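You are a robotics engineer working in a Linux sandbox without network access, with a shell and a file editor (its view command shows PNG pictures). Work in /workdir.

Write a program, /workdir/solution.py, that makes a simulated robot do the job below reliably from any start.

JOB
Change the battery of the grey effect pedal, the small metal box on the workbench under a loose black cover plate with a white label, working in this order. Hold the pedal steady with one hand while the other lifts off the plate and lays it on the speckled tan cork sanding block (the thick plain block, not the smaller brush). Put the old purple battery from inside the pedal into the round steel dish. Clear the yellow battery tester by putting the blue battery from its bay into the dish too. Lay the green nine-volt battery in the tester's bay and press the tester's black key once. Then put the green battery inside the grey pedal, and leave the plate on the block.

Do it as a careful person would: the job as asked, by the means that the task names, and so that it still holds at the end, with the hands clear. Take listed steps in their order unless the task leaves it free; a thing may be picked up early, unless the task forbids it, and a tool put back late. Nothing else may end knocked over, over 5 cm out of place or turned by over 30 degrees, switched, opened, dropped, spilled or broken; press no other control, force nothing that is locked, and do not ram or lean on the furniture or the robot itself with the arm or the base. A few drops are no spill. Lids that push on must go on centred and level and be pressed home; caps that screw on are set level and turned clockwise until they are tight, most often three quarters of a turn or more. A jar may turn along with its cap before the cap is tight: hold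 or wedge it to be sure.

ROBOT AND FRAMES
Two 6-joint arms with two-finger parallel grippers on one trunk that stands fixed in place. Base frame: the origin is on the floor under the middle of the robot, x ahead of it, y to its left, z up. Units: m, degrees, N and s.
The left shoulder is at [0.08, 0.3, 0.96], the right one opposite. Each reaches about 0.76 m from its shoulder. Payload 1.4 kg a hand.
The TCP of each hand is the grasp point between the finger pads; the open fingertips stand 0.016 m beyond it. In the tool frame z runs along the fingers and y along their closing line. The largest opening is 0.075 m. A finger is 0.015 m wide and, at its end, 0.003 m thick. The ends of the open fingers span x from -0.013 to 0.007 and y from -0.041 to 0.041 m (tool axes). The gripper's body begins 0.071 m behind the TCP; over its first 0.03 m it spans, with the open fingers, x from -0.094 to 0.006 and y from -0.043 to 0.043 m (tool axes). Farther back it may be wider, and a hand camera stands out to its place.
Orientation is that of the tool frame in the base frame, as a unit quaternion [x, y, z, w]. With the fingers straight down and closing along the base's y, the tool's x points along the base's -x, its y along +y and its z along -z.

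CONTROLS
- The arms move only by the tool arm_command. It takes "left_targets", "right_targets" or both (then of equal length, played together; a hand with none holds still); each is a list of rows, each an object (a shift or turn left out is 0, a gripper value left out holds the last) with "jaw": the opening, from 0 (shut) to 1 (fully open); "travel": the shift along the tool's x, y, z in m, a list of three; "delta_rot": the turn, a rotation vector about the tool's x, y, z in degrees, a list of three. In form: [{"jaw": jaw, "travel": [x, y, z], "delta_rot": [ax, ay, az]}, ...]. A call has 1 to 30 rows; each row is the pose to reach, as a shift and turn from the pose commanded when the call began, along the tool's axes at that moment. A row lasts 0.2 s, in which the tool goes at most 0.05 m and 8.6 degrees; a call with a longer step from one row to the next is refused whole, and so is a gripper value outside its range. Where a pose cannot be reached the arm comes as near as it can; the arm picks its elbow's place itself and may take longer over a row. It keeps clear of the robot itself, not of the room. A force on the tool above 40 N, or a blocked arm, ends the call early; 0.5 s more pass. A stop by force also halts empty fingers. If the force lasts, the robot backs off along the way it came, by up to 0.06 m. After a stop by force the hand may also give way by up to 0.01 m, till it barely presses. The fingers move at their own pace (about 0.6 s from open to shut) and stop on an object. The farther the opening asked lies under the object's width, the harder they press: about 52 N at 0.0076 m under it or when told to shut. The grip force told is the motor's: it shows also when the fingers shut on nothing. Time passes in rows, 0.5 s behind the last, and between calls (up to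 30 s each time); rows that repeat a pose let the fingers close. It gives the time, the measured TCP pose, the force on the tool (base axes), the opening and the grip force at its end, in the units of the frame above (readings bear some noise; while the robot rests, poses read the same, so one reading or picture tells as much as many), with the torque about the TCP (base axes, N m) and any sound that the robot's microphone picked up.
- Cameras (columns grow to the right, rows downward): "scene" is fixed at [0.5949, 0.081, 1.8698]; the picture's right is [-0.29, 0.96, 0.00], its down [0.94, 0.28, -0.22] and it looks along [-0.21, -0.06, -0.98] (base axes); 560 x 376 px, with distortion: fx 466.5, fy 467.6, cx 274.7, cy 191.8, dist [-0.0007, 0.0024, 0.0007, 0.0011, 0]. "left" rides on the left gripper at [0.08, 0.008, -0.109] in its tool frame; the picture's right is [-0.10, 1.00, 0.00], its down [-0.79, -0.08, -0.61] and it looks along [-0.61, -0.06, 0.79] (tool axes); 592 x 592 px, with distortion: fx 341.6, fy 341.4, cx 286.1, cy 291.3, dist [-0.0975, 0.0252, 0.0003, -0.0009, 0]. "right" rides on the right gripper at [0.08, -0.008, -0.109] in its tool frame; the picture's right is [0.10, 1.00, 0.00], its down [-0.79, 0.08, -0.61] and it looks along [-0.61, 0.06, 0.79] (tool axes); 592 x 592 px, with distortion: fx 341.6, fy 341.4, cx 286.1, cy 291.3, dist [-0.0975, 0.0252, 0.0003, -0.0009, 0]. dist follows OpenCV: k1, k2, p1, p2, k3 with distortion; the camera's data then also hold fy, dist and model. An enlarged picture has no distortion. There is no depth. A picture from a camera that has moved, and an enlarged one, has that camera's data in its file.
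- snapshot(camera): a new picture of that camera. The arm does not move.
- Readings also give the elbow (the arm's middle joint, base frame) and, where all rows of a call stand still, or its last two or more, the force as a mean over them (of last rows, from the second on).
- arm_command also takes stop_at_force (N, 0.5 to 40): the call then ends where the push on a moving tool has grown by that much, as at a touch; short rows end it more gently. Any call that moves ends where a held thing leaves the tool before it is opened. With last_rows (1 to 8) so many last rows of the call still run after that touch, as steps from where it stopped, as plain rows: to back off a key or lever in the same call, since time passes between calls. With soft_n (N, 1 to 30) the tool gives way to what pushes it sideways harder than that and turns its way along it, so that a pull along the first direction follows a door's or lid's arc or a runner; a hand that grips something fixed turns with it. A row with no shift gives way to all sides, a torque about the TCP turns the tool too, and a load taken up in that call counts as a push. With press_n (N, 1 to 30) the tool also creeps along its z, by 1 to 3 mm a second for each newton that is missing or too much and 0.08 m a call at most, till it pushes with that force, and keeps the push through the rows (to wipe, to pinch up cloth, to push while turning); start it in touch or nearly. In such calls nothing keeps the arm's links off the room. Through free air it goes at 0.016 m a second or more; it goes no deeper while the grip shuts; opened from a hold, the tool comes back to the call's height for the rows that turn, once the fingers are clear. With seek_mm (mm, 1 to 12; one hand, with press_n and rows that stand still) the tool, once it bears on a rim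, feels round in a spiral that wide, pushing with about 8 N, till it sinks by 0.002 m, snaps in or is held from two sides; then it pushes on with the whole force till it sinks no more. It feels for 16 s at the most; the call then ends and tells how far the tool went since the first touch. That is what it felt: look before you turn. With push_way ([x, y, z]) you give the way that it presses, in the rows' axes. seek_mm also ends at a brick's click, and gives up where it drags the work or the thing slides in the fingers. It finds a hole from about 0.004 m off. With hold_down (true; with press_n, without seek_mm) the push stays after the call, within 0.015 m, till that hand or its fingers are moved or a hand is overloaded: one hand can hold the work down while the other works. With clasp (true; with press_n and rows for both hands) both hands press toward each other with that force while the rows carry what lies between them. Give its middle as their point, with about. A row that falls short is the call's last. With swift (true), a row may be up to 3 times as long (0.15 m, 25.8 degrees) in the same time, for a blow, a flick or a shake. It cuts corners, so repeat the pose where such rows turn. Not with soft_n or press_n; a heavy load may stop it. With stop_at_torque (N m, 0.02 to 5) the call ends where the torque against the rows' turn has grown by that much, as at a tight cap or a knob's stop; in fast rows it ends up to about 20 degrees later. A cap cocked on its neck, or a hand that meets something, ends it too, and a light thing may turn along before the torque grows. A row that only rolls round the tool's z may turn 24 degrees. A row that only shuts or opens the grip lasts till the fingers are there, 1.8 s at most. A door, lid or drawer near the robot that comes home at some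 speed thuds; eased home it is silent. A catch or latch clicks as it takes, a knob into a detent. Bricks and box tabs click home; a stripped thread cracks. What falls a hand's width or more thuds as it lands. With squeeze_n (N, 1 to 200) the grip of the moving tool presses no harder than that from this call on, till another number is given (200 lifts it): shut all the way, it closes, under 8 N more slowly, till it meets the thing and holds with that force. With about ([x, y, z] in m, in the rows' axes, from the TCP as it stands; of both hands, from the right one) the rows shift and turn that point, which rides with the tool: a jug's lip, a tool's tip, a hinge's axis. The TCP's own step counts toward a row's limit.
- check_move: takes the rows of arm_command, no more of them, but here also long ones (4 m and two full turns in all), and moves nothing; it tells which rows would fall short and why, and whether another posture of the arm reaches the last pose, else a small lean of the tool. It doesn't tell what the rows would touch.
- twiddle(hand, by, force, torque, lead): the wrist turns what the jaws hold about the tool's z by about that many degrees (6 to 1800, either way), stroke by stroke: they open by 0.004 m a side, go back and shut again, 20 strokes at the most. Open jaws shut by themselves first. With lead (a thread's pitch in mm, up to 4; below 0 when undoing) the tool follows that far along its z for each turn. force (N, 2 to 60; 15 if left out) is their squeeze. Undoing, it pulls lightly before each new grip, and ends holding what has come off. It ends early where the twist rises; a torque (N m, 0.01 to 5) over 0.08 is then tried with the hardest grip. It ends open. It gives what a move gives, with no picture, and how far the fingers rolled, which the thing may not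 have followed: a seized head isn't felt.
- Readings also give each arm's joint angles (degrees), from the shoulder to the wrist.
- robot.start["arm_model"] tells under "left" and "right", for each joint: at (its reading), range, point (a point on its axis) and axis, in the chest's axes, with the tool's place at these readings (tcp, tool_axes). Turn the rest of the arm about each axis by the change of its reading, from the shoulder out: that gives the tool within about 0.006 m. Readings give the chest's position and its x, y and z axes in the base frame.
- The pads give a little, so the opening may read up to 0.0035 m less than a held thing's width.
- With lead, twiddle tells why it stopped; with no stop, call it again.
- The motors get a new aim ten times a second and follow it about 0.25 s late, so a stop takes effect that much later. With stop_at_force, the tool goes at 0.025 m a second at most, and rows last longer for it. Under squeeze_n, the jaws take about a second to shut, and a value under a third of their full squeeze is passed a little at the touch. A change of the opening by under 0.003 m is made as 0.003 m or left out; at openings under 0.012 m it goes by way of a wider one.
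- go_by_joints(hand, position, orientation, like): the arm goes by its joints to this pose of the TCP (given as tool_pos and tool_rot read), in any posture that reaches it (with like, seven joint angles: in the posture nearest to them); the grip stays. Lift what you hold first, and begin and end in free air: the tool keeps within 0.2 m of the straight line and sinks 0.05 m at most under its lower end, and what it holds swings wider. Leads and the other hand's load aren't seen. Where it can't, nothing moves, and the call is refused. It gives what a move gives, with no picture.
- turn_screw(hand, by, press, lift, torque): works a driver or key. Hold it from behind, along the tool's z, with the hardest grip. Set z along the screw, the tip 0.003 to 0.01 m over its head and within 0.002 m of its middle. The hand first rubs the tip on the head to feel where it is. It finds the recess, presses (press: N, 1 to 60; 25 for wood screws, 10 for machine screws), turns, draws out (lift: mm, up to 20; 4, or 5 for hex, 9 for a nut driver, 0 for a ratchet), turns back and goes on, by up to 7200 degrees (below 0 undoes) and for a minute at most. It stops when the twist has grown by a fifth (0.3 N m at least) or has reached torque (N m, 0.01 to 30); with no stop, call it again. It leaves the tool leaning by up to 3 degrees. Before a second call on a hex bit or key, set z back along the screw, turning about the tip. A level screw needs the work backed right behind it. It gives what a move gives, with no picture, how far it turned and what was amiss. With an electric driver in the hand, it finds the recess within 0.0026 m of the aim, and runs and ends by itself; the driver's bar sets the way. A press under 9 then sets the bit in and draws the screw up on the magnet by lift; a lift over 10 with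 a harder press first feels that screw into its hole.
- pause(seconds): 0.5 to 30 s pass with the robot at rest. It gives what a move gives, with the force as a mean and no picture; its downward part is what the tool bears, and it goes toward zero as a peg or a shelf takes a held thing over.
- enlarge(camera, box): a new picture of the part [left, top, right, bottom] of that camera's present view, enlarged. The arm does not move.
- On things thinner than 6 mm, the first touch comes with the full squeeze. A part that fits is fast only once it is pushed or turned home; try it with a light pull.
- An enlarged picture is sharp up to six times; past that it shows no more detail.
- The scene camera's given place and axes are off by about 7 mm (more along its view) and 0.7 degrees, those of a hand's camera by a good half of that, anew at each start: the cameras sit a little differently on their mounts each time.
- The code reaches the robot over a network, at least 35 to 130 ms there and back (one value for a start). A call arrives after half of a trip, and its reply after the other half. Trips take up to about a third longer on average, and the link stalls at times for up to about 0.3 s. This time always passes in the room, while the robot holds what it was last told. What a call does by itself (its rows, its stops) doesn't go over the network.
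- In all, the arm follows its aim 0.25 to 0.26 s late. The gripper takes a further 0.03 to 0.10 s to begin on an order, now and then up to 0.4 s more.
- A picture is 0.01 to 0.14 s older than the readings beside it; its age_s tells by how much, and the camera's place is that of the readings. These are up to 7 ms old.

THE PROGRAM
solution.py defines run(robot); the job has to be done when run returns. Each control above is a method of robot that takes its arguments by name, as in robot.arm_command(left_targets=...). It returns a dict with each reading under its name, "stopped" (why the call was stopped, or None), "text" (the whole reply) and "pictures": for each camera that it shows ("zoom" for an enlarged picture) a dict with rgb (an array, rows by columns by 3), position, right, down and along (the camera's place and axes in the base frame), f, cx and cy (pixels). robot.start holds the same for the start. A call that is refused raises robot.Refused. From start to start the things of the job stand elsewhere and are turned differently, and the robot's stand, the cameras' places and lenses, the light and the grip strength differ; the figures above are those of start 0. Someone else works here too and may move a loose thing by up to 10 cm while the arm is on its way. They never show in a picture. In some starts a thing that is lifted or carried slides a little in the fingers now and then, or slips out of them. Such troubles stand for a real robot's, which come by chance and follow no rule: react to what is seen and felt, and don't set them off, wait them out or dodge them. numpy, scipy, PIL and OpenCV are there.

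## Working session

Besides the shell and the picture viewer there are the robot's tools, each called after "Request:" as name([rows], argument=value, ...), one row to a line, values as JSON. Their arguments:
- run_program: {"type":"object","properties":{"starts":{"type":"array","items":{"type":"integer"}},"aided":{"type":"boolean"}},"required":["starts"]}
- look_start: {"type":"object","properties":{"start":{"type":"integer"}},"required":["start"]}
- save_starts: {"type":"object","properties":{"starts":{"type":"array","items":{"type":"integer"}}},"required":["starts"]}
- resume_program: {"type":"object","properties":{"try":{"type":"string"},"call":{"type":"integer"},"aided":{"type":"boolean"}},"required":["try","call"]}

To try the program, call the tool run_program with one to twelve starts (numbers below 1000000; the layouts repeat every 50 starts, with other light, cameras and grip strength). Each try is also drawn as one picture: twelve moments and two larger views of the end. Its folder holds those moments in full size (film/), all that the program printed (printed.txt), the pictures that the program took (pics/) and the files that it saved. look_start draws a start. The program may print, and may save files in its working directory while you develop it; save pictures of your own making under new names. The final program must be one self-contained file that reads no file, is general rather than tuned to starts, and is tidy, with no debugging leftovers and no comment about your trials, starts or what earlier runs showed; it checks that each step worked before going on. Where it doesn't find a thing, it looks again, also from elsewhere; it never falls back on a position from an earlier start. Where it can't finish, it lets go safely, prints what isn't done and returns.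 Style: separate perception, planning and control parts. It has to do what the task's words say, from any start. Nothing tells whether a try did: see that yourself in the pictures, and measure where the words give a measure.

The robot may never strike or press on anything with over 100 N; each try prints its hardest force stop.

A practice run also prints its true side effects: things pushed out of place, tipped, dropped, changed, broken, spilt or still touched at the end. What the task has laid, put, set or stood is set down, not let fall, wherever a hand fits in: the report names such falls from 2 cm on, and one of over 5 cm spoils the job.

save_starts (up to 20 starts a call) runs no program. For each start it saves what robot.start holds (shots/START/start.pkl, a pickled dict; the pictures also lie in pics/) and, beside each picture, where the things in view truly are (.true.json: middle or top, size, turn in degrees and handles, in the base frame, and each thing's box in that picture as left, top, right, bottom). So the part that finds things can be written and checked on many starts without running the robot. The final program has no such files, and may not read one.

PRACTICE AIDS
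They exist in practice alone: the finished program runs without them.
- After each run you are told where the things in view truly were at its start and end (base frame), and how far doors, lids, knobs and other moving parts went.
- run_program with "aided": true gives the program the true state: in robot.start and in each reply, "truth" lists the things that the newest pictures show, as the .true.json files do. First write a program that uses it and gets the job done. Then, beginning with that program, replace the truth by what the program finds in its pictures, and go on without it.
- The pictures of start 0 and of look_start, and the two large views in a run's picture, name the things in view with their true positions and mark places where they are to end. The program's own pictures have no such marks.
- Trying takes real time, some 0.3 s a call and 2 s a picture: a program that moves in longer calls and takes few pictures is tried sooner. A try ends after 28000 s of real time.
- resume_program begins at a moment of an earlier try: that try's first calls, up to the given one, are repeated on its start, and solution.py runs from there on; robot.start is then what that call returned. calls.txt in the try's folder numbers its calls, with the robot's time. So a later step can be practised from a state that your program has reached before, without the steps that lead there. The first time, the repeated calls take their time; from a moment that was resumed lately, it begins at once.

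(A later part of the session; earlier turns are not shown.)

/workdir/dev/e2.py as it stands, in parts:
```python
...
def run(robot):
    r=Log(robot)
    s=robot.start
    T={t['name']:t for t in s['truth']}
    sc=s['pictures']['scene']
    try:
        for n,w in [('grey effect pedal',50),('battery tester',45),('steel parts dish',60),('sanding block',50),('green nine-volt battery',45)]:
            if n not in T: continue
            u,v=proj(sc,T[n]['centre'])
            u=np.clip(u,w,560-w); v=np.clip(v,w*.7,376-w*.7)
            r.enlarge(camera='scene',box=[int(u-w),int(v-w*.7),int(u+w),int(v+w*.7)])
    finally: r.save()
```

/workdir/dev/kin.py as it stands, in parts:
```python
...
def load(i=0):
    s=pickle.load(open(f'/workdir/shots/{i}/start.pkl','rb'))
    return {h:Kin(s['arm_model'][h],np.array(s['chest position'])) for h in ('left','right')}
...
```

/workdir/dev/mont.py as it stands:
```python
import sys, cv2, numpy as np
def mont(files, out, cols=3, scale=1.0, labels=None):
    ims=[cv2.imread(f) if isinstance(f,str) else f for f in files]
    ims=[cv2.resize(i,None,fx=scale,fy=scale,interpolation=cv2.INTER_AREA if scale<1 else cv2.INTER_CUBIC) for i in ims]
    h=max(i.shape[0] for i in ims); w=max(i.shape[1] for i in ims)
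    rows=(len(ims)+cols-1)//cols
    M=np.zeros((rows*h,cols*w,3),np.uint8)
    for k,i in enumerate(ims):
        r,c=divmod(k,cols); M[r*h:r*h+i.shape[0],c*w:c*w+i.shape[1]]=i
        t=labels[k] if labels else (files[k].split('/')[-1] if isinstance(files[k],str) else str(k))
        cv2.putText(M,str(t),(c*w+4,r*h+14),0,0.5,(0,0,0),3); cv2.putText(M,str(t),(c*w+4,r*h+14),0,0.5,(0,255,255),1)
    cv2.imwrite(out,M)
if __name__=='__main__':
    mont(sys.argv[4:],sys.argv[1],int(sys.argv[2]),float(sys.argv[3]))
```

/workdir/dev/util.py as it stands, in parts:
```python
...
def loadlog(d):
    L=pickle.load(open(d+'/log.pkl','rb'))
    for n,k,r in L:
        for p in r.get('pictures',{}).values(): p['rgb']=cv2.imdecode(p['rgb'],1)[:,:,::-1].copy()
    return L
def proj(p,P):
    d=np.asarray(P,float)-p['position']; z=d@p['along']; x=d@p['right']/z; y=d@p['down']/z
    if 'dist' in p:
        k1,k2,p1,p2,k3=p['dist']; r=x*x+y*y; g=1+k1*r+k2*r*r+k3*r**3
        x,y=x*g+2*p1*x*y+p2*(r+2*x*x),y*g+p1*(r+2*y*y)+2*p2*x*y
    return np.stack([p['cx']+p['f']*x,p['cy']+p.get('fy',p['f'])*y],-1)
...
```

View /workdir/view/a.png

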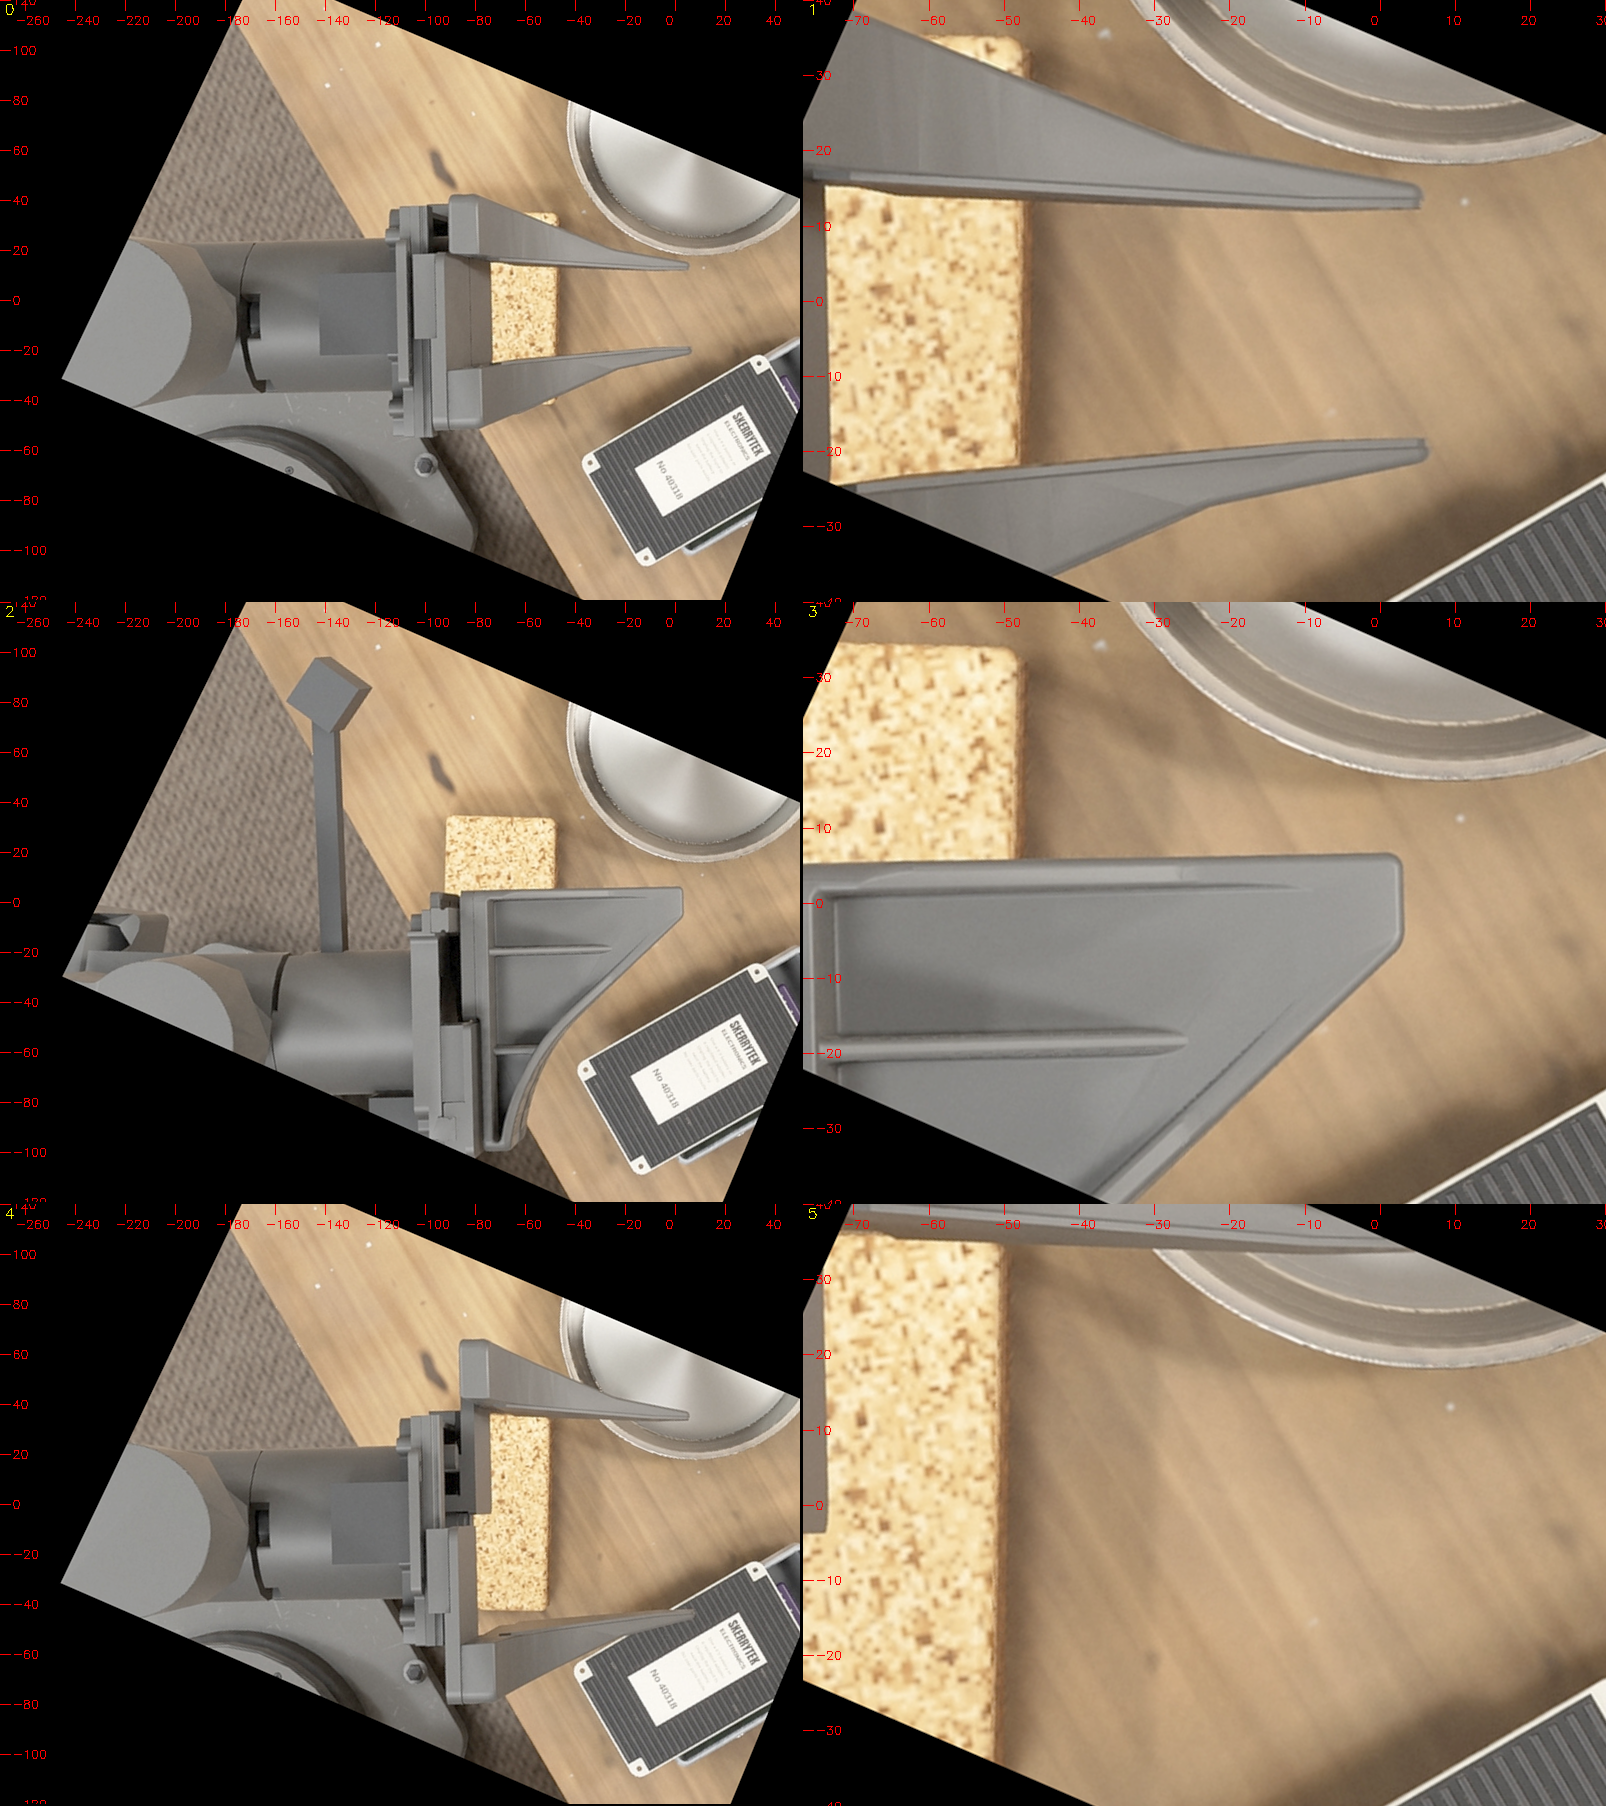

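```bash
cd /workdir; cat > dev/t1.py <<'E'
import sys; sys.path.insert(0,'dev')
from util import *
from scipy.spatial.transform import Rotation as Rot
L=loadlog('runs/006_start4')
last={}; ims=[]
for n,k,r in L:
    last.update(r)
    if n=='enlarge' and k['camera']=='left':
        p=r['pictures']['zoom']; P=np.array(last['left_tool_pos']); R=Rot.from_quat(last['left_tool_rot']).as_matrix()
        im=(255*(p['rgb'][:,:,::-1]/255.)**0.6).astype(np.uint8).copy()
        w=last['left_gripper_width']/2
        for s in (1,-1):
            for X in ([0.0065,s*w,0.016],[0.0065,s*(w+.003),0.016],[-0.005,s*w,0.016],[0.0065,s*w,-0.014],[0.0065,s*(w+.007),-0.014]):
                u=proj(p,P+R@X); cv2.circle(im,(int(u[0]),int(u[1])),2,(0,0,255),-1)
        ims.append(im)
mont(ims,'view/a.png',3)
E
python3 dev/t1.py
```

```text
(no output)
```

View /workdir/view/a.png

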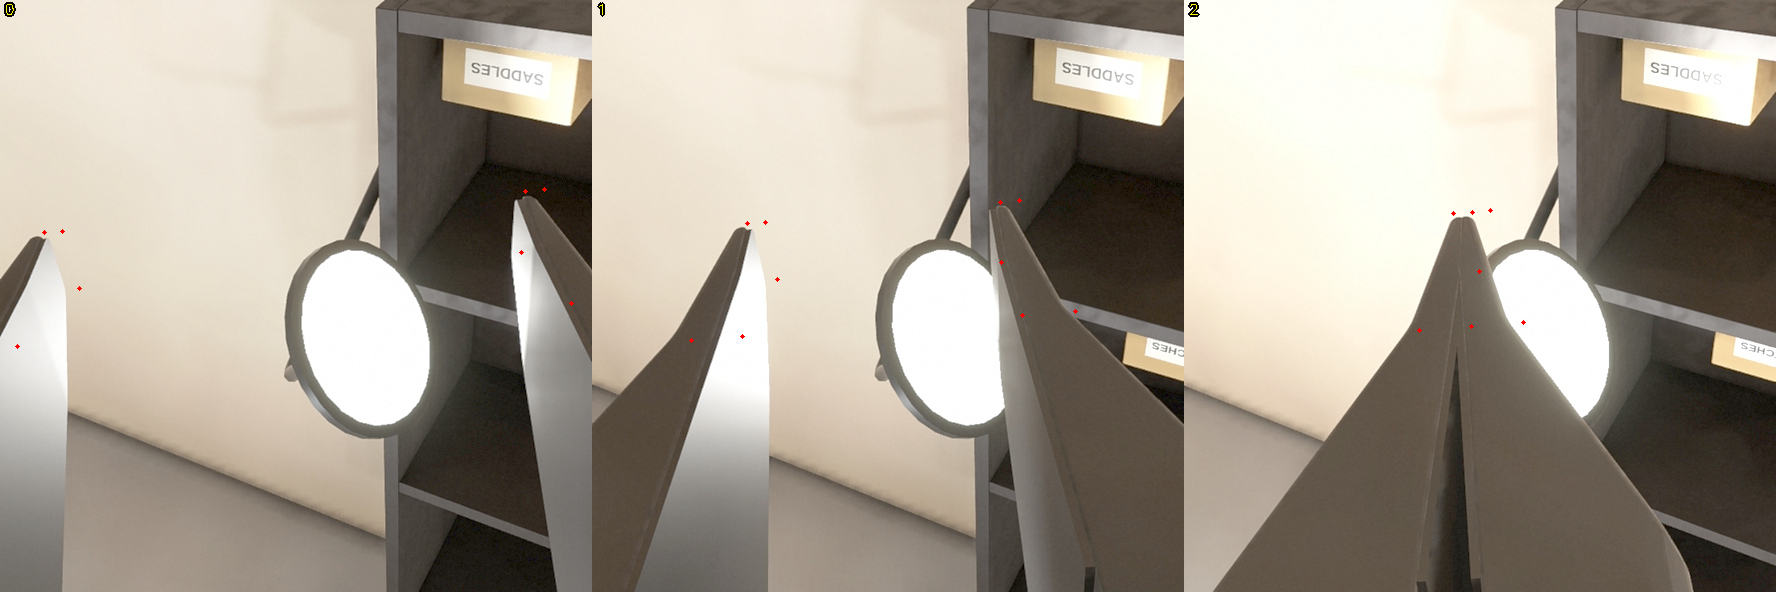

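```bash
cd /workdir; mkdir -p src; cat > src/10_geometry.py <<'E'
import itertools
import math

import cv2
import numpy as np
from scipy.spatial.transform import Rotation

# ======================================================================================
# Geometry
# ======================================================================================

MM = 0.001
BENCH = 0.88
X, Y, Z = np.eye(3)
FINGERS_DOWN = np.diag([-1.0, 1.0, -1.0])


def turn(axis, degrees):
    return Rotation.from_rotvec(np.asarray(axis, float) * math.radians(degrees)).as_matrix()


def rotvec(matrix):
    return Rotation.from_matrix(matrix).as_rotvec()


def unit(v):
    return v / np.maximum(np.linalg.norm(v, axis=-1, keepdims=True), 1e-12)


def wrap(degrees, period=360.0):
    return (degrees + period / 2) % period - period / 2


def lean(yaw, pitch, roll=0.0):
    """Tool axes: fingers down, rolled sideways, swung ahead by pitch, all turned by yaw."""
    return turn(Z, yaw) @ turn(Y, -pitch) @ turn(X, roll) @ FINGERS_DOWN


class Pose:
    """A rigid placement; `a @ b` chains two and `a(points)` maps points."""

    def __init__(self, p=(0.0, 0.0, 0.0), R=np.eye(3)):
        self.p, self.R = np.array(p, float), np.array(R, float)

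    def __matmul__(self, other):
        return Pose(self(other.p), self.R @ other.R)

    def __call__(self, points):
        return np.asarray(points, float) @ self.R.T + self.p

    def inverse(self):
        return Pose(-self.R.T @ self.p, self.R.T)

    def local(self, points):
        return (np.asarray(points, float) - self.p) @ self.R

    def shifted(self, by):
        return Pose(self.p + by, self.R)

    def raised(self, by):
        return self.shifted(Z * by)

    def nudged(self, twist):
        """Shifted by twist[:3] and turned about its own origin by twist[3:] (base axes)."""
        return Pose(self.p + twist[:3], Rotation.from_rotvec(twist[3:]).as_matrix() @ self.R)

    def twist_to(self, other):
        return np.r_[other.p - self.p, rotvec(other.R @ self.R.T)]

    def toward(self, other, share):
        return self.nudged(self.twist_to(other) * share)

    def gap(self, other):
        """Distance and angle (degrees) to another pose."""
        twist = self.twist_to(other)
        return np.linalg.norm(twist[:3]), math.degrees(np.linalg.norm(twist[3:]))

    @property
    def yaw(self):
        return math.degrees(math.atan2(self.R[1, 0], self.R[0, 0]))


def spread(shift, degrees, lift=None, tilt=None):
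    """Covariance of a twist; height and tilt may have spreads of their own."""
    lift, tilt = shift if lift is None else lift, degrees if tilt is None else tilt
    return np.diag(np.r_[shift, shift, lift, np.radians([tilt, tilt, degrees])] ** 2 + 1e-14)


E
cat > src/20_shapes.py <<'E'
# ======================================================================================
# Shapes of the things and of the hand (mm, about each thing's middle)
# ======================================================================================

def _chroma(weights):
    return lambda rgb: 3 * (rgb @ np.float32(weights)) / (rgb.sum(-1) + 45)


# Picture channels, each scaled so that a clear edge is a step of about 1.
CHANNELS = {
    "light": lambda rgb: rgb.mean(-1) / (0.35 * rgb.mean() + 35),
    "warm": _chroma([2.0, 0.0, -2.0]),
    "yellow": _chroma([0.0, 2.0, -2.0]),
    "green": _chroma([-1.0, 1.3, -0.3]),
    "blue": _chroma([-0.7, -0.3, 1.0]),
    "purple": _chroma([0.4, -1.8, 1.4]),
}
CHANNEL_NAMES = list(CHANNELS)


class Shape:
    """What a thing looks like (sampled edges) and the room that it takes (boxes)."""

    STEP = 3.0

    def __init__(self):
        self.rows, self.boxes = [], []

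    def _edge(self, a, b, face, side, channel, sign, radius=None):
        a, b = np.array(a, float), np.array(b, float)
        count = max(1, round(np.linalg.norm(b - a) / self.STEP))
        for share in (np.arange(count) + 0.5) / count:
            self.rows.append(np.r_[(a + (b - a) * share) * MM, unit(b - a), face, side,
                                   -1.0 if radius is None else radius * MM,
                                   CHANNEL_NAMES.index(channel), sign])
        return self

    def line(self, a, b, z, channel, sign):
        """A level line; the channel changes by `sign` from its left to its right."""
        side = unit(np.array([b[1] - a[1], a[0] - b[0], 0.0]))
        return self._edge((*a, z), (*b, z), Z, side, channel, sign)

    def rectangle(self, xs, ys, z, channel, sign, corner=1.0):
        """A level rectangle; the channel changes by `sign` from inside to outside."""
        corners = np.array([(xs[0], ys[0]), (xs[1], ys[0]), (xs[1], ys[1]), (xs[0], ys[1])], float)
        for a, b in zip(corners, np.roll(corners, -1, 0)):
            self.line(a + unit(b - a) * corner, b - unit(b - a) * corner, z, channel, sign)
        return self

    def circle(self, x, y, z, radius, channel, sign):
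        count = int(np.clip(2 * np.pi * radius / self.STEP, 10, 90))
        angles = np.linspace(0, 2 * np.pi, count + 1)
        ring = np.c_[x + radius * np.cos(angles), y + radius * np.sin(angles)]
        for a, b in zip(ring, ring[1:]):
            self.line(a, b, z, channel, sign)
        return self

    def outline(self, xs, ys, zs, radius, channel, sign, corner=None):
        """The silhouette of a box with rounded edges (`corner`: radius of the upright ones)."""
        limits, axes = np.array([xs, ys, zs], float), np.eye(3)
        corner = radius if corner is None else corner
        for k in range(3):
            i, j = (k + 1) % 3, (k + 2) % 3
            r, trim = (corner, radius) if k == 2 else (radius, corner)
            for si, sj in itertools.product((-1, 1), repeat=2):
                a = np.zeros(3)
                a[i], a[j] = limits[i, int(si > 0)] - si * r, limits[j, int(sj > 0)] - sj * r
                self._edge(a + axes[k] * (limits[k, 0] + trim), a + axes[k] * (limits[k, 1] - trim),
                           axes[i] * si, axes[j] * sj, channel, sign, r)
        return self

    def box(self, xs, ys, zs):
        self.boxes.append(np.array([xs, ys, zs], float).T * MM)
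        return self

    def done(self):
        self.rows = np.array(self.rows)
        boxes = np.array(self.boxes).reshape(-1, 2, 3)
        self.middles, self.halves = boxes.mean(1), (boxes[:, 1] - boxes[:, 0]) / 2
        return self

    def distance(self, points):
        """Signed distance of points (in the thing's frame) from its solid parts."""
        over = np.abs(points[:, None] - self.middles) - self.halves
        return (np.linalg.norm(np.maximum(over, 0), axis=2) + np.minimum(over.max(2), 0)).min(1)

    def blocks(self, eye, points):
        """Which of the sight lines from eye to points pass through the solid parts."""
        ray = (points - eye)[:, None]
        ray = np.where(np.abs(ray) < 1e-9, 1e-9, ray)
        core = np.maximum(self.halves - 1.2 * MM, 0.2 * MM)
        a, b = (self.middles - core - eye) / ray, (self.middles + core - eye) / ray
        enter, leave = np.minimum(a, b).max(2), np.maximum(a, b).min(2)
        return ((enter < leave) & (enter > 0) & (enter < 1)).any(1)


class DishShape(Shape):
    RIM, FLOOR, TOP, BOTTOM = 73.0, 61.0, 21.0, -19.0

    def distance(self, points):
        flat = np.c_[np.hypot(points[:, 0], points[:, 1]), points[:, 2]] / MM
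        nearest = []
        for a, b in (((0, self.BOTTOM), (self.FLOOR, self.BOTTOM)),
                     ((self.FLOOR, self.BOTTOM), (self.RIM, self.TOP))):
            a, way = np.array(a), np.subtract(b, a)
            share = np.clip((flat - a) @ way / (way @ way), 0, 1)
            nearest.append(np.linalg.norm(flat - a - share[:, None] * way, axis=1))
        return (np.min(nearest, 0) - 1.0) * MM

    def blocks(self, eye, points):
        heights = np.linspace(self.BOTTOM + 1, self.TOP - 1, 12) * MM
        share = (heights - eye[2]) / np.minimum(points[:, 2:] - eye[2], -1e-6)
        reach = np.linalg.norm(eye[:2] + share[..., None] * (points - eye)[:, None, :2], axis=2)
        inside = reach < np.linspace(self.FLOOR + 1.5, self.RIM + 0.5, 12) * MM
        return (inside & (share < 1)).any(1) & (~inside & (share < 1)).any(1)


def plate_shape():
    shape = Shape().rectangle((-35, 35), (-15.7, 15.7), 2.6, "light", -1)
    for s in (1, -1):
        shape.line((-50 * s, -34.8 * s), (50 * s, -34.8 * s), 1.8, "light", 1)
        shape.line((58.8 * s, -25.5 * s), (58.8 * s, 25.5 * s), 1.8, "light", 1)
    for sx, sy in itertools.product((1, -1), repeat=2):
        shape.circle(54.8 * sx, 30.8 * sy, 1.5, 1.6, "light", 1)
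    return shape.box((-60, 60), (-36, 36), (-1.5, 2.5)).done()


def pedal_shape():
    shape = Shape().outline((-61, 61), (-37, 37), (-11, 24), 0.8, "warm", 1, corner=5)
    shape.rectangle((-58, 58), (-34, 34), 24, "light", 1, corner=4)
    for s in (1, -1):
        shape.box(sorted((58 * s, 61 * s)), (-37, 37), (-11, 24))
        shape.box((-61, 61), sorted((34 * s, 37 * s)), (-11, 24))
    return shape.box((-61, 61), (-37, 37), (-11, -8)).box((-55, 55), (-31, 31), (-24, -11)).done()


def tester_shape():
    shape = Shape().rectangle((-48, 2), (8, 30), 13.3, "light", -1)
    shape.rectangle((-51.7, 5.7), (5.2, 32.8), 13.2, "yellow", 1, corner=2)
    shape.circle(35, -18, 17, 8, "yellow", 1)
    shape.outline((-60, 60), (-40, 40), (-10, 13), 2.5, "yellow", -1)
    # Along the bay and the key the case is lower than its overall box.
    shape.rows = [r for r in shape.rows if r[12] < 0 or r[1] > 0 or r[2] < 0]
    shape.box((-60, 60), (-40, 40), (-13, 1)).box((-60, 60), (-1, 40), (1, 13))
    shape.box((1, 60), (-35, -1), (1, 13)).box((27, 43), (-26, -10), (13, 18))
    return shape.box((-60, 18), (-40, -35), (1, 9)).box((-60, -55), (-35, -1), (1, 9)).done()


def block_shape():
    shape = Shape().rectangle((-54, 54), (-30, 30), 15, "light", -1, corner=4)
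    return shape.box((-55, 55), (-31, 31), (-15, 15)).done()


def dish_shape():
    shape = DishShape().circle(0, 0, DishShape.TOP, DishShape.RIM, "warm", 1)
    return shape.circle(0, 0, DishShape.BOTTOM, DishShape.FLOOR, "light", -1).done()


def battery_shape(colour):
    """The terminals are at the +x end, the print on the +z face."""
    shape = Shape().outline((-24, 21), (-13, 13), (-8.5, 8.5), 2.0, colour, -1)
    return shape.box((-24, 24), (-13, 13), (-8.5, 8.5)).done()


E
cat > src/30_vision.py <<'E'
# ======================================================================================
# Perception: pictures, and fitting shapes to them
# ======================================================================================

class View:
    """One picture with its lens, and the pose at which its camera is believed to be."""

    def __init__(self, picture):
        self.rgb = np.float32(picture["rgb"])
        axes = np.array([picture["right"], picture["down"], picture["along"]]).T
        self.pose = Pose(picture["position"], Rotation.from_matrix(axes).as_matrix())
        self.focal = np.array([picture["f"], picture.get("fy", picture["f"])])
        self.centre = np.array([picture["cx"], picture["cy"]])
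        self.dist = picture.get("dist", np.zeros(5))
        self.size = np.array(self.rgb.shape[1::-1])
        self.covered = np.zeros(self.rgb.shape[:2], bool)
        self._cache = {}

    def project(self, points, pose=None):
        local = (pose or self.pose).local(points)
        depth = np.maximum(local[..., 2], 1e-3)
        x, y = np.clip(local[..., 0] / depth, -1e3, 1e3), np.clip(local[..., 1] / depth, -1e3, 1e3)
        k1, k2, p1, p2, k3 = self.dist
        r = np.minimum(x * x + y * y, 2.5)
        gain = 1 + r * (k1 + r * (k2 + r * k3))
        bent = (x * gain + 2 * p1 * x * y + p2 * (r + 2 * x * x),
                y * gain + 2 * p2 * x * y + p1 * (r + 2 * y * y))
        return np.stack(bent, -1) * self.focal + self.centre

    def shows(self, pixels, border=4):
        inside = ((pixels > border) & (pixels < self.size - 1 - border)).all(-1)
        u, v = np.moveaxis(np.clip(pixels, 0, self.size - 1).astype(int), -1, 0)
        return inside & ~self.covered[v, u]

    def channel(self, name):
        if name not in self._cache:
            self._cache[name] = np.float32(CHANNELS[name](cv2.GaussianBlur(self.rgb, (0, 0), 0.7)))
        return self._cache[name]

    def sample(self, image, pixels):
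        pixels = np.float32(np.clip(pixels, -1e4, 1e4))
        return cv2.remap(image, pixels[..., 0], pixels[..., 1], cv2.INTER_LINEAR,
                         borderMode=cv2.BORDER_REPLICATE)

    def response(self, channel, sector, shrink):
        """How much of an edge faces the way of `sector` (of 16), in a shrunk picture."""
        key = (channel, sector, shrink)
        if key not in self._cache:
            if (channel, shrink) not in self._cache:
                small = cv2.resize(self.channel(channel), None, fx=1 / shrink, fy=1 / shrink,
                                   interpolation=cv2.INTER_AREA)
                self._cache[channel, shrink] = [cv2.Sobel(small, cv2.CV_32F, *d) / 4
                                                for d in ((1, 0), (0, 1))]
            gx, gy = self._cache[channel, shrink]
            c, s = math.cos(sector * np.pi / 8), math.sin(sector * np.pi / 8)
            edge = np.clip((gx * c + gy * s - np.abs(gy * c - gx * s) - 0.04) / 0.45, 0, 1)
            edge = cv2.GaussianBlur(cv2.dilate(edge, np.ones((2, 2)), anchor=(0, 0)), (0, 0), 0.8)
            self._cache[key] = edge
        return self._cache[key]


class Thing:
    """A shape with the pose at which it is believed to be (None while that is unknown)."""

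    def __init__(self, name, shape, pose=None):
        self.name, self.shape, self.pose = name, shape, pose

    def at(self, pose):
        return Thing(self.name, self.shape, pose)


class Edges:
    """The edge samples of a thing that a camera should see."""

    def __init__(self, view, camera, thing, others=()):
        rows, pose = thing.shape.rows, thing.pose
        points = pose(rows[:, 0:3])
        tangent, face, side = (rows[:, k:k + 3] @ pose.R.T for k in (3, 6, 9))
        sight = unit(camera.p - points)
        facing, siding = (face * sight).sum(1), (side * sight).sum(1)
        rounded = rows[:, 12] >= 0
        outward = unit(np.cross(tangent, sight))
        outward *= np.sign((outward * (face + side)).sum(1))[:, None]
        points += outward * np.maximum(rows[:, 12:13], 0)
        side = np.where(rounded[:, None], outward, side)
        pixels = view.project(points, camera)
        keep = np.where(rounded, facing * siding < 0, facing > 0.12)
        self.possible = max(1, keep.sum())
        keep &= view.shows(pixels) & (camera.local(points)[:, 2] > 0.03)
        for other in [thing, *others]:
            if other.pose is not None and keep.any():
                keep[keep] = ~other.shape.blocks(other.pose.local(camera.p),
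                                                 other.pose.local(points[keep]))
        self.points, self.pixels = points[keep], pixels[keep]
        self.along = unit(view.project(self.points + tangent[keep] * 1e-4, camera) - self.pixels)
        across = view.project(self.points + side[keep] * 1e-4, camera) - self.pixels
        self.normal = self.along[:, ::-1] * [1, -1]
        self.normal *= (np.sign((self.normal * across).sum(1)) * rows[keep, 14])[:, None]
        self.channels = rows[keep, 13].astype(int)

    def __len__(self):
        return len(self.points)

    def match(self, view, reach):
        """Offset along each normal to the likeliest edge in the picture, and its strength."""
        steps = np.arange(-math.ceil(reach) - 2.0, math.ceil(reach) + 2.5, 0.5)
        line = self.pixels[:, None] + steps[:, None] * self.normal[:, None]
        profile = np.zeros(line.shape[:2])
        for index in np.unique(self.channels):
            mine, image = self.channels == index, view.channel(CHANNEL_NAMES[index])
            profile[mine] = np.mean([view.sample(image, line[mine] + k * self.along[mine, None])
                                     for k in (-1.5, 0.0, 1.5)], 0)
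        rise = profile[:, 4:] - profile[:, :-4]
        left, mid, right, steps = rise[:, :-2], rise[:, 1:-1], rise[:, 2:], steps[3:-3]
        worth = np.sqrt(np.maximum(mid, 0)) * np.exp(-0.5 * (steps / reach) ** 2)
        best = np.argmax(worth * ((mid >= left) & (mid > right)), 1)
        a, b, c = (v[np.arange(len(best)), best] for v in (left, mid, right))
        peak = (b >= a) & (b > c)
        offset = steps[best] + 0.25 * (c - a) / np.maximum(2 * b - a - c, 1e-6) * peak
        return offset, np.clip((b - 0.04) / 0.16, 0, 1) * peak


class Fit:
    """Joint fit of a camera's pose and of things' poses to the edges in one picture.

    `subjects` pairs each thing with the covariance of its pose; `others` only hide edges.
    """

    def __init__(self, view, camera_spread, subjects, others=()):
        self.view, self.others = view, list(others)
        self.priors = [view.pose] + [thing.pose for thing, _ in subjects]
        self.spreads = [camera_spread] + [cov for _, cov in subjects]
        self.things = [thing for thing, _ in subjects]
        self.poses = list(self.priors)
        self.matched, self.seen, self.shown, self.cost = {}, {}, {}, 0.0

    @property
    def camera(self):
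        return self.poses[0]

    def pose_of(self, thing):
        return self.poses[1 + self.things.index(thing)]

    def edges(self):
        placed = [thing.at(pose) for thing, pose in zip(self.things, self.poses[1:])]
        return [Edges(self.view, self.camera, thing,
                      [o for o in placed + self.others if o.name != thing.name]) for thing in placed]

    def _slopes(self, points, k):
        """Pixel motion of points on thing k for a twist of the camera and of that thing."""
        pixels = self.view.project(points, self.camera)
        shift = np.stack([(self.view.project(points + a * 1e-5, self.camera) - pixels) / 1e-5
                          for a in np.eye(3)], -1)
        slopes = np.zeros((len(points), 2, 6 * len(self.poses)))
        for index, sign in ((0, -1), (k + 1, 1)):
            arm = (points - self.poses[index].p)[:, None]
            slopes[..., 6 * index:6 * index + 6] = sign * np.concatenate(
                [shift, np.cross(arm, shift)], -1)
        return slopes

    def _prior(self):
        weight = np.zeros((6 * len(self.poses),) * 2)
        for k, cov in enumerate(self.spreads):
            weight[6 * k:6 * k + 6, 6 * k:6 * k + 6] = np.linalg.inv(cov)
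        return weight, np.concatenate([a.twist_to(b) for a, b in zip(self.priors, self.poses)])

    def _step(self, slopes, offsets, weights):
        weight, drift = self._prior()
        self.information = slopes.T @ (slopes * weights[:, None]) + weight
        step = np.linalg.solve(self.information, slopes.T @ (offsets * weights) - weight @ drift)
        self.poses = [pose.nudged(twist) for pose, twist in zip(self.poses, step.reshape(-1, 6))]

    def refine(self, reaches=(7, 5, 4, 3, 2, 1.5, 1.5)):
        for reach in reaches:
            parts = []
            for k, edges in enumerate(self.edges()):
                if len(edges):
                    offset, strength = edges.match(self.view, reach)
                    slopes = np.einsum("ni,nij->nj", edges.normal, self._slopes(edges.points, k))
                    parts.append((slopes, offset,
                                  strength / (1 + (2 * offset / reach) ** 2) / (0.6 + 0.4 * reach) ** 2))
            if parts:
                self._step(*map(np.concatenate, zip(*parts)))
        for thing, edges in zip(self.things, self.edges()):
            good = 0.0
            if len(edges):
                offset, strength = edges.match(self.view, 2.0)
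                slack = 1.0 + 0.35 * MM * self.view.focal[0] / np.linalg.norm(
                    edges.points - self.camera.p, axis=1)
                good = (strength * np.exp(-0.5 * (offset / slack) ** 2)).sum()
            self.matched[thing.name], self.seen[thing.name] = good, len(edges)
            self.shown[thing.name] = len(edges) / edges.possible
        weight, drift = self._prior()
        self.cost = drift @ weight @ drift
        return self

    def quality(self, thing):
        """The share of the thing's visible edges that the picture bears out."""
        return self.matched[thing.name] / max(self.seen[thing.name], 12)

    def search(self, draws=24, keep=3):
        """Refine from the best of several starts, each slid over the picture to fit."""
        random = np.random.default_rng(0)
        roots = [np.linalg.cholesky(cov) for cov in self.spreads]
        edges = self.edges()
        if not sum(map(len, edges)):
            return self.refine(())
        slopes = np.concatenate([self._slopes(e.points, k) for k, e in enumerate(edges)]).mean(0)
        wander = slopes @ np.linalg.inv(self._prior()[0]) @ slopes.T
        radius = float(np.clip(3 * math.sqrt(np.linalg.eigvalsh(wander)[-1]), 8, 150))
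        extent = np.ptp(np.concatenate([e.pixels for e in edges]), axis=0).max()
        shrink = int(np.clip(extent / 45, 1, 4))
        starts = []
        for draw in range(draws):
            self.poses = [prior.nudged(root @ random.normal(size=6) * (draw > 0))
                          for prior, root in zip(self.priors, roots)]
            self._slide(edges, None)
            found = self.edges()
            score, shift = self._best_shift(found, radius, shrink)
            if score > 0:
                self._slide(found, shift)
                weight, drift = self._prior()
                starts.append((score - 0.3 * drift @ weight @ drift, draw, self.poses))
        results = []
        for poses in [self.priors] + [s[2] for s in sorted(starts, reverse=True)[:keep]]:
            self.poses = poses
            self.refine((2 * shrink + 2, 1.5 * shrink + 1.5, 4, 3, 2))
            merit = sum(self.matched.values()) - 0.25 * sum(self.seen.values()) - 0.5 * self.cost
            results.append((merit, len(results), self.poses))
        self.poses = max(results)[2]
        return self.refine((3, 2, 1.5, 1.5))

    def _slide(self, edges, shift):
        """Move the poses so that the edges land `shift` pixels on (None: where `edges` were)."""
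        slopes, offsets = [], []
        for k, e in enumerate(edges):
            if len(e):
                points = e.points if shift is not None else self.poses[k + 1](
                    self.priors[k + 1].local(e.points))
                slopes.append(self._slopes(points, k))
                offsets.append(e.pixels - self.view.project(points, self.camera)
                               + (0 if shift is None else shift))
        slopes, offsets = np.concatenate(slopes), np.concatenate(offsets)
        if shift is None:
            slopes, offsets = slopes.mean(0), offsets.mean(0)
            cov = np.linalg.inv(self._prior()[0])
            step = cov @ slopes.T @ np.linalg.solve(slopes @ cov @ slopes.T + np.eye(2), offsets)
            self.poses = [p.nudged(t) for p, t in zip(self.poses, step.reshape(-1, 6))]
        else:
            self._step(slopes.reshape(-1, slopes.shape[-1]), offsets.ravel(),
                       np.full(offsets.size, 0.1))

    def _best_shift(self, edges, radius, shrink):
        r = math.ceil(radius / shrink)
        score = np.zeros((2 * r + 1, 2 * r + 1), np.float32)
        for e in edges:
            sectors = np.round(np.arctan2(e.normal[:, 1], e.normal[:, 0]) * 8 / np.pi).astype(int) % 16
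            for (u, v), sector, channel in zip((e.pixels // shrink).astype(int), sectors, e.channels):
                patch = self.view.response(CHANNEL_NAMES[channel], sector, shrink)[
                    max(v - r, 0):v + r + 1, max(u - r, 0):u + r + 1]
                top, left = max(r - v, 0), max(r - u, 0)
                score[top:top + patch.shape[0], left:left + patch.shape[1]] += patch
        v, u = np.unravel_index(score.argmax(), score.shape)
        return float(score[v, u]), np.array([u - r, v - r], float) * shrink


E
cat > dev/build.sh <<'E'
#!/bin/bash
# build.sh [extra files]: concatenates src (and extras) into solution.py, and src alone into dev/sol.py
cd /workdir
cat src/*.py > dev/sol.py
cat src/*.py "$@" > solution.py
E
chmod +x dev/build.sh; dev/build.sh
cat > dev/viz.py <<'E'
import sys; sys.path.insert(0,'/workdir/dev')
from sol import *
from util import loadlog, mont
import json, pickle, glob
def draw(fit,scale=1,crop=False):
    im=cv2.resize(np.uint8(255*(fit.view.rgb[:,:,::-1]/255)**0.8),None,fx=scale,fy=scale,interpolation=cv2.INTER_CUBIC)
    px=[]
    for e in fit.edges():
        if not len(e): continue
        o,s=e.match(fit.view,2); px.append(e.pixels)
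        for p,oo,ss in zip(e.pixels,o,s):
            q=(p+.5)*scale-.5
            cv2.circle(im,(int(q[0]*16),int(q[1]*16)),18,(0,255,0) if ss>.5 and abs(oo)<1.3 else (0,0,255),-1,cv2.LINE_AA,4)
    if crop and px:
        px=np.concatenate(px)*scale; a=np.maximum(px.min(0)-25,0).astype(int); b=(px.max(0)+25).astype(int); im=im[a[1]:b[1],a[0]:b[0]]
    return im
NAMES={'grey effect pedal':'pedal','pedal base plate':'plate','battery tester':'tester','sanding block':'block','steel parts dish':'dish','old nine-volt battery':'purple','blue nine-volt battery':'blue','green nine-volt battery':'green'}
def shape_of(n):
    return battery_shape(n) if n in('purple','blue','green') else globals()[n+'_shape']()
def truth_things(lst):
    out={}
    for t in lst:
        n=NAMES.get(t['name'])
        if n:
            c=list(t['centre']); 
            if 'foot_top_z' in t: c[2]=np.mean(t['foot_top_z'])
            out[n]=Thing(n,shape_of(n),Pose(c,turn(Z,t['yaw'])))
    return out
def truth0(i):
    l=[]
    for c in ('left','right','scene'): l+=json.load(open(f'/workdir/shots/{i%50}/pics/000_{c}.true.json'))['things']
    T=truth_things(l)
    if 'tester' not in T: T['tester']=Thing('tester',tester_shape(),Pose(T['pedal'].pose.p*[1,1,0]+[.05,-.18,.893],turn(Z,-90)))
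    return T
def readpose(r,h): return Pose(r[h+'_tool_pos'],Rotation.from_quat(r[h+'_tool_rot']).as_matrix())
E
cat > dev/t2.py <<'E'
from viz import *
import time
L=loadlog('runs/004_start0'); T=truth0(0)
last={}; ims=[]; data=[]
for n,k,r in L:
    last.update(r)
    if n=='snapshot':
        h=k['camera']; v=View(r['pictures'][h]); tool=readpose(last,h)
        if tool.p[0]<.41: continue
        v.covered[380:]=True
        t0=time.time()
        sub=[(T[n],spread(1e-4,.01)) for n in('plate','pedal','tester','blue','green')]
        f=Fit(v,spread(.01,3),sub,T.values()).search()
        true=f.camera@v.pose.inverse()@tool
        tw=tool.twist_to(true)
        print(h,tool.p.round(3),'d',(tw[:3]*1e3).round(1),np.degrees(tw[3:]).round(1),' '.join(f'{n[:2]} {f.matched[n]:.0f}/{f.seen[n]}' for n in f.seen),f'{time.time()-t0:.1f}s')
        ims.append(draw(f)[:400]); data.append((h,last[h+'_joint angles'],tool,true,last[h+'_contact_force']))
pickle.dump(data,open('dev/d004.pkl','wb'))
mont([ims[i] for i in (1,3,4,10,11,15)],'view/a.png',3)
E
python3 dev/t2.py
```

```text
left [0.42  0.151 1.029] d [-4.1  6.7  2.9] [ 1.9  1.1 -1.8] pl 155/206 pe 144/190 te 112/235 bl 27/29 gr 34/43 0.6s
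left [0.5   0.036 1.014] d [-5.6  6.2 -0.4] [ 3.   1.4 -1.7] pl 161/185 pe 113/126 te 129/192 bl 30/36 gr 14/14 0.9s
left [0.55  0.029 0.993] d [-8.4  3.4 -1.5] [ 3.1  1.3 -2. ] pl 114/129 pe 107/123 te 108/154 bl 14/24 gr 0/0 0.7s
left [0.499 0.038 0.967] d [-6.5  4.9  0.6] [ 2.7  1.4 -2. ] pl 174/206 pe 107/124 te 118/190 bl 26/36 gr 17/18 0.8s
left [0.448 0.034 0.976] d [-4.6  6.8  3.5] [ 2.2  1.4 -1.8] pl 176/206 pe 130/147 te 90/235 bl 26/36 gr 37/39 0.8s
left [0.449 0.035 0.971] d [-2.3  7.2  1.2] [ 2.3  0.7 -2.1] pl 135/206 pe 135/170 te 156/235 bl 27/29 gr 18/43 0.8s
left [0.449 0.036 0.97 ] d [-5.7  2.5  2. ] [ 2.4  1.9 -1.7] pl 162/206 pe 119/157 te 0/0 bl 0/0 gr 4/8 0.5s
left [0.54  0.099 1.002] d [-5.2  5.4  0.3] [ 2.6  0.7 -1.7] pl 150/175 pe 160/175 te 167/235 bl 32/43 gr 0/0 0.7s
left [0.579 0.2   0.988] d [-7.2 -0.6 -1.3] [ 1.9  1.6 -1.3] pl 0/0 pe 22/24 te 0/0 bl 0/0 gr 0/0 0.2s
right [ 0.42  -0.15   1.031] d [-5.8 -5.9 10.1] [ 1.9 -0.8 -0.4] pl 146/206 pe 122/159 te 157/218 bl 23/25 gr 41/50 0.6s
right [ 0.572 -0.15   1.001] d [-12.7  -3.2   7.2] [ 1.9 -2.2  0.1] pl 0/0 pe 33/37 te 143/180 bl 37/39 gr 0/0 0.3s
right [ 0.552 -0.126  0.947] d [-5.8 -5.7  8.3] [ 1.7 -0.2 -0.1] pl 10/19 pe 71/75 te 155/218 bl 11/39 gr 0/0 0.4s
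right [ 0.553 -0.184  0.952] d [-2.9 -5.1  6.8] [ 2.1 -1.4  0. ] pl 58/95 pe 102/114 te 175/235 bl 19/39 gr 20/20 0.5s
right [ 0.546 -0.145  0.939] d [ 6.2 -6.4 17.1] [ 2.4 -3.2 -1.3] pl 73/206 pe 113/154 te 172/235 bl 34/41 gr 31/50 0.6s
right [ 0.449 -0.07   0.951] d [-4.8 -2.9  9.2] [ 1.1 -0.7 -0.8] pl 94/201 pe 92/106 te 70/218 bl 0/25 gr 28/39 0.5s
right [0.542 0.001 0.986] d [-6.1 -5.9  7. ] [ 0.9 -0.6 -0.1] pl 174/206 pe 121/136 te 7/10 bl 0/0 gr 0/0 0.4s
right [0.5   0.029 1.012] d [-8.4 -4.6  5.7] [ 1.6 -0.7 -0.6] pl 152/184 pe 112/128 te 62/82 bl 11/14 gr 0/0 0.4s
```

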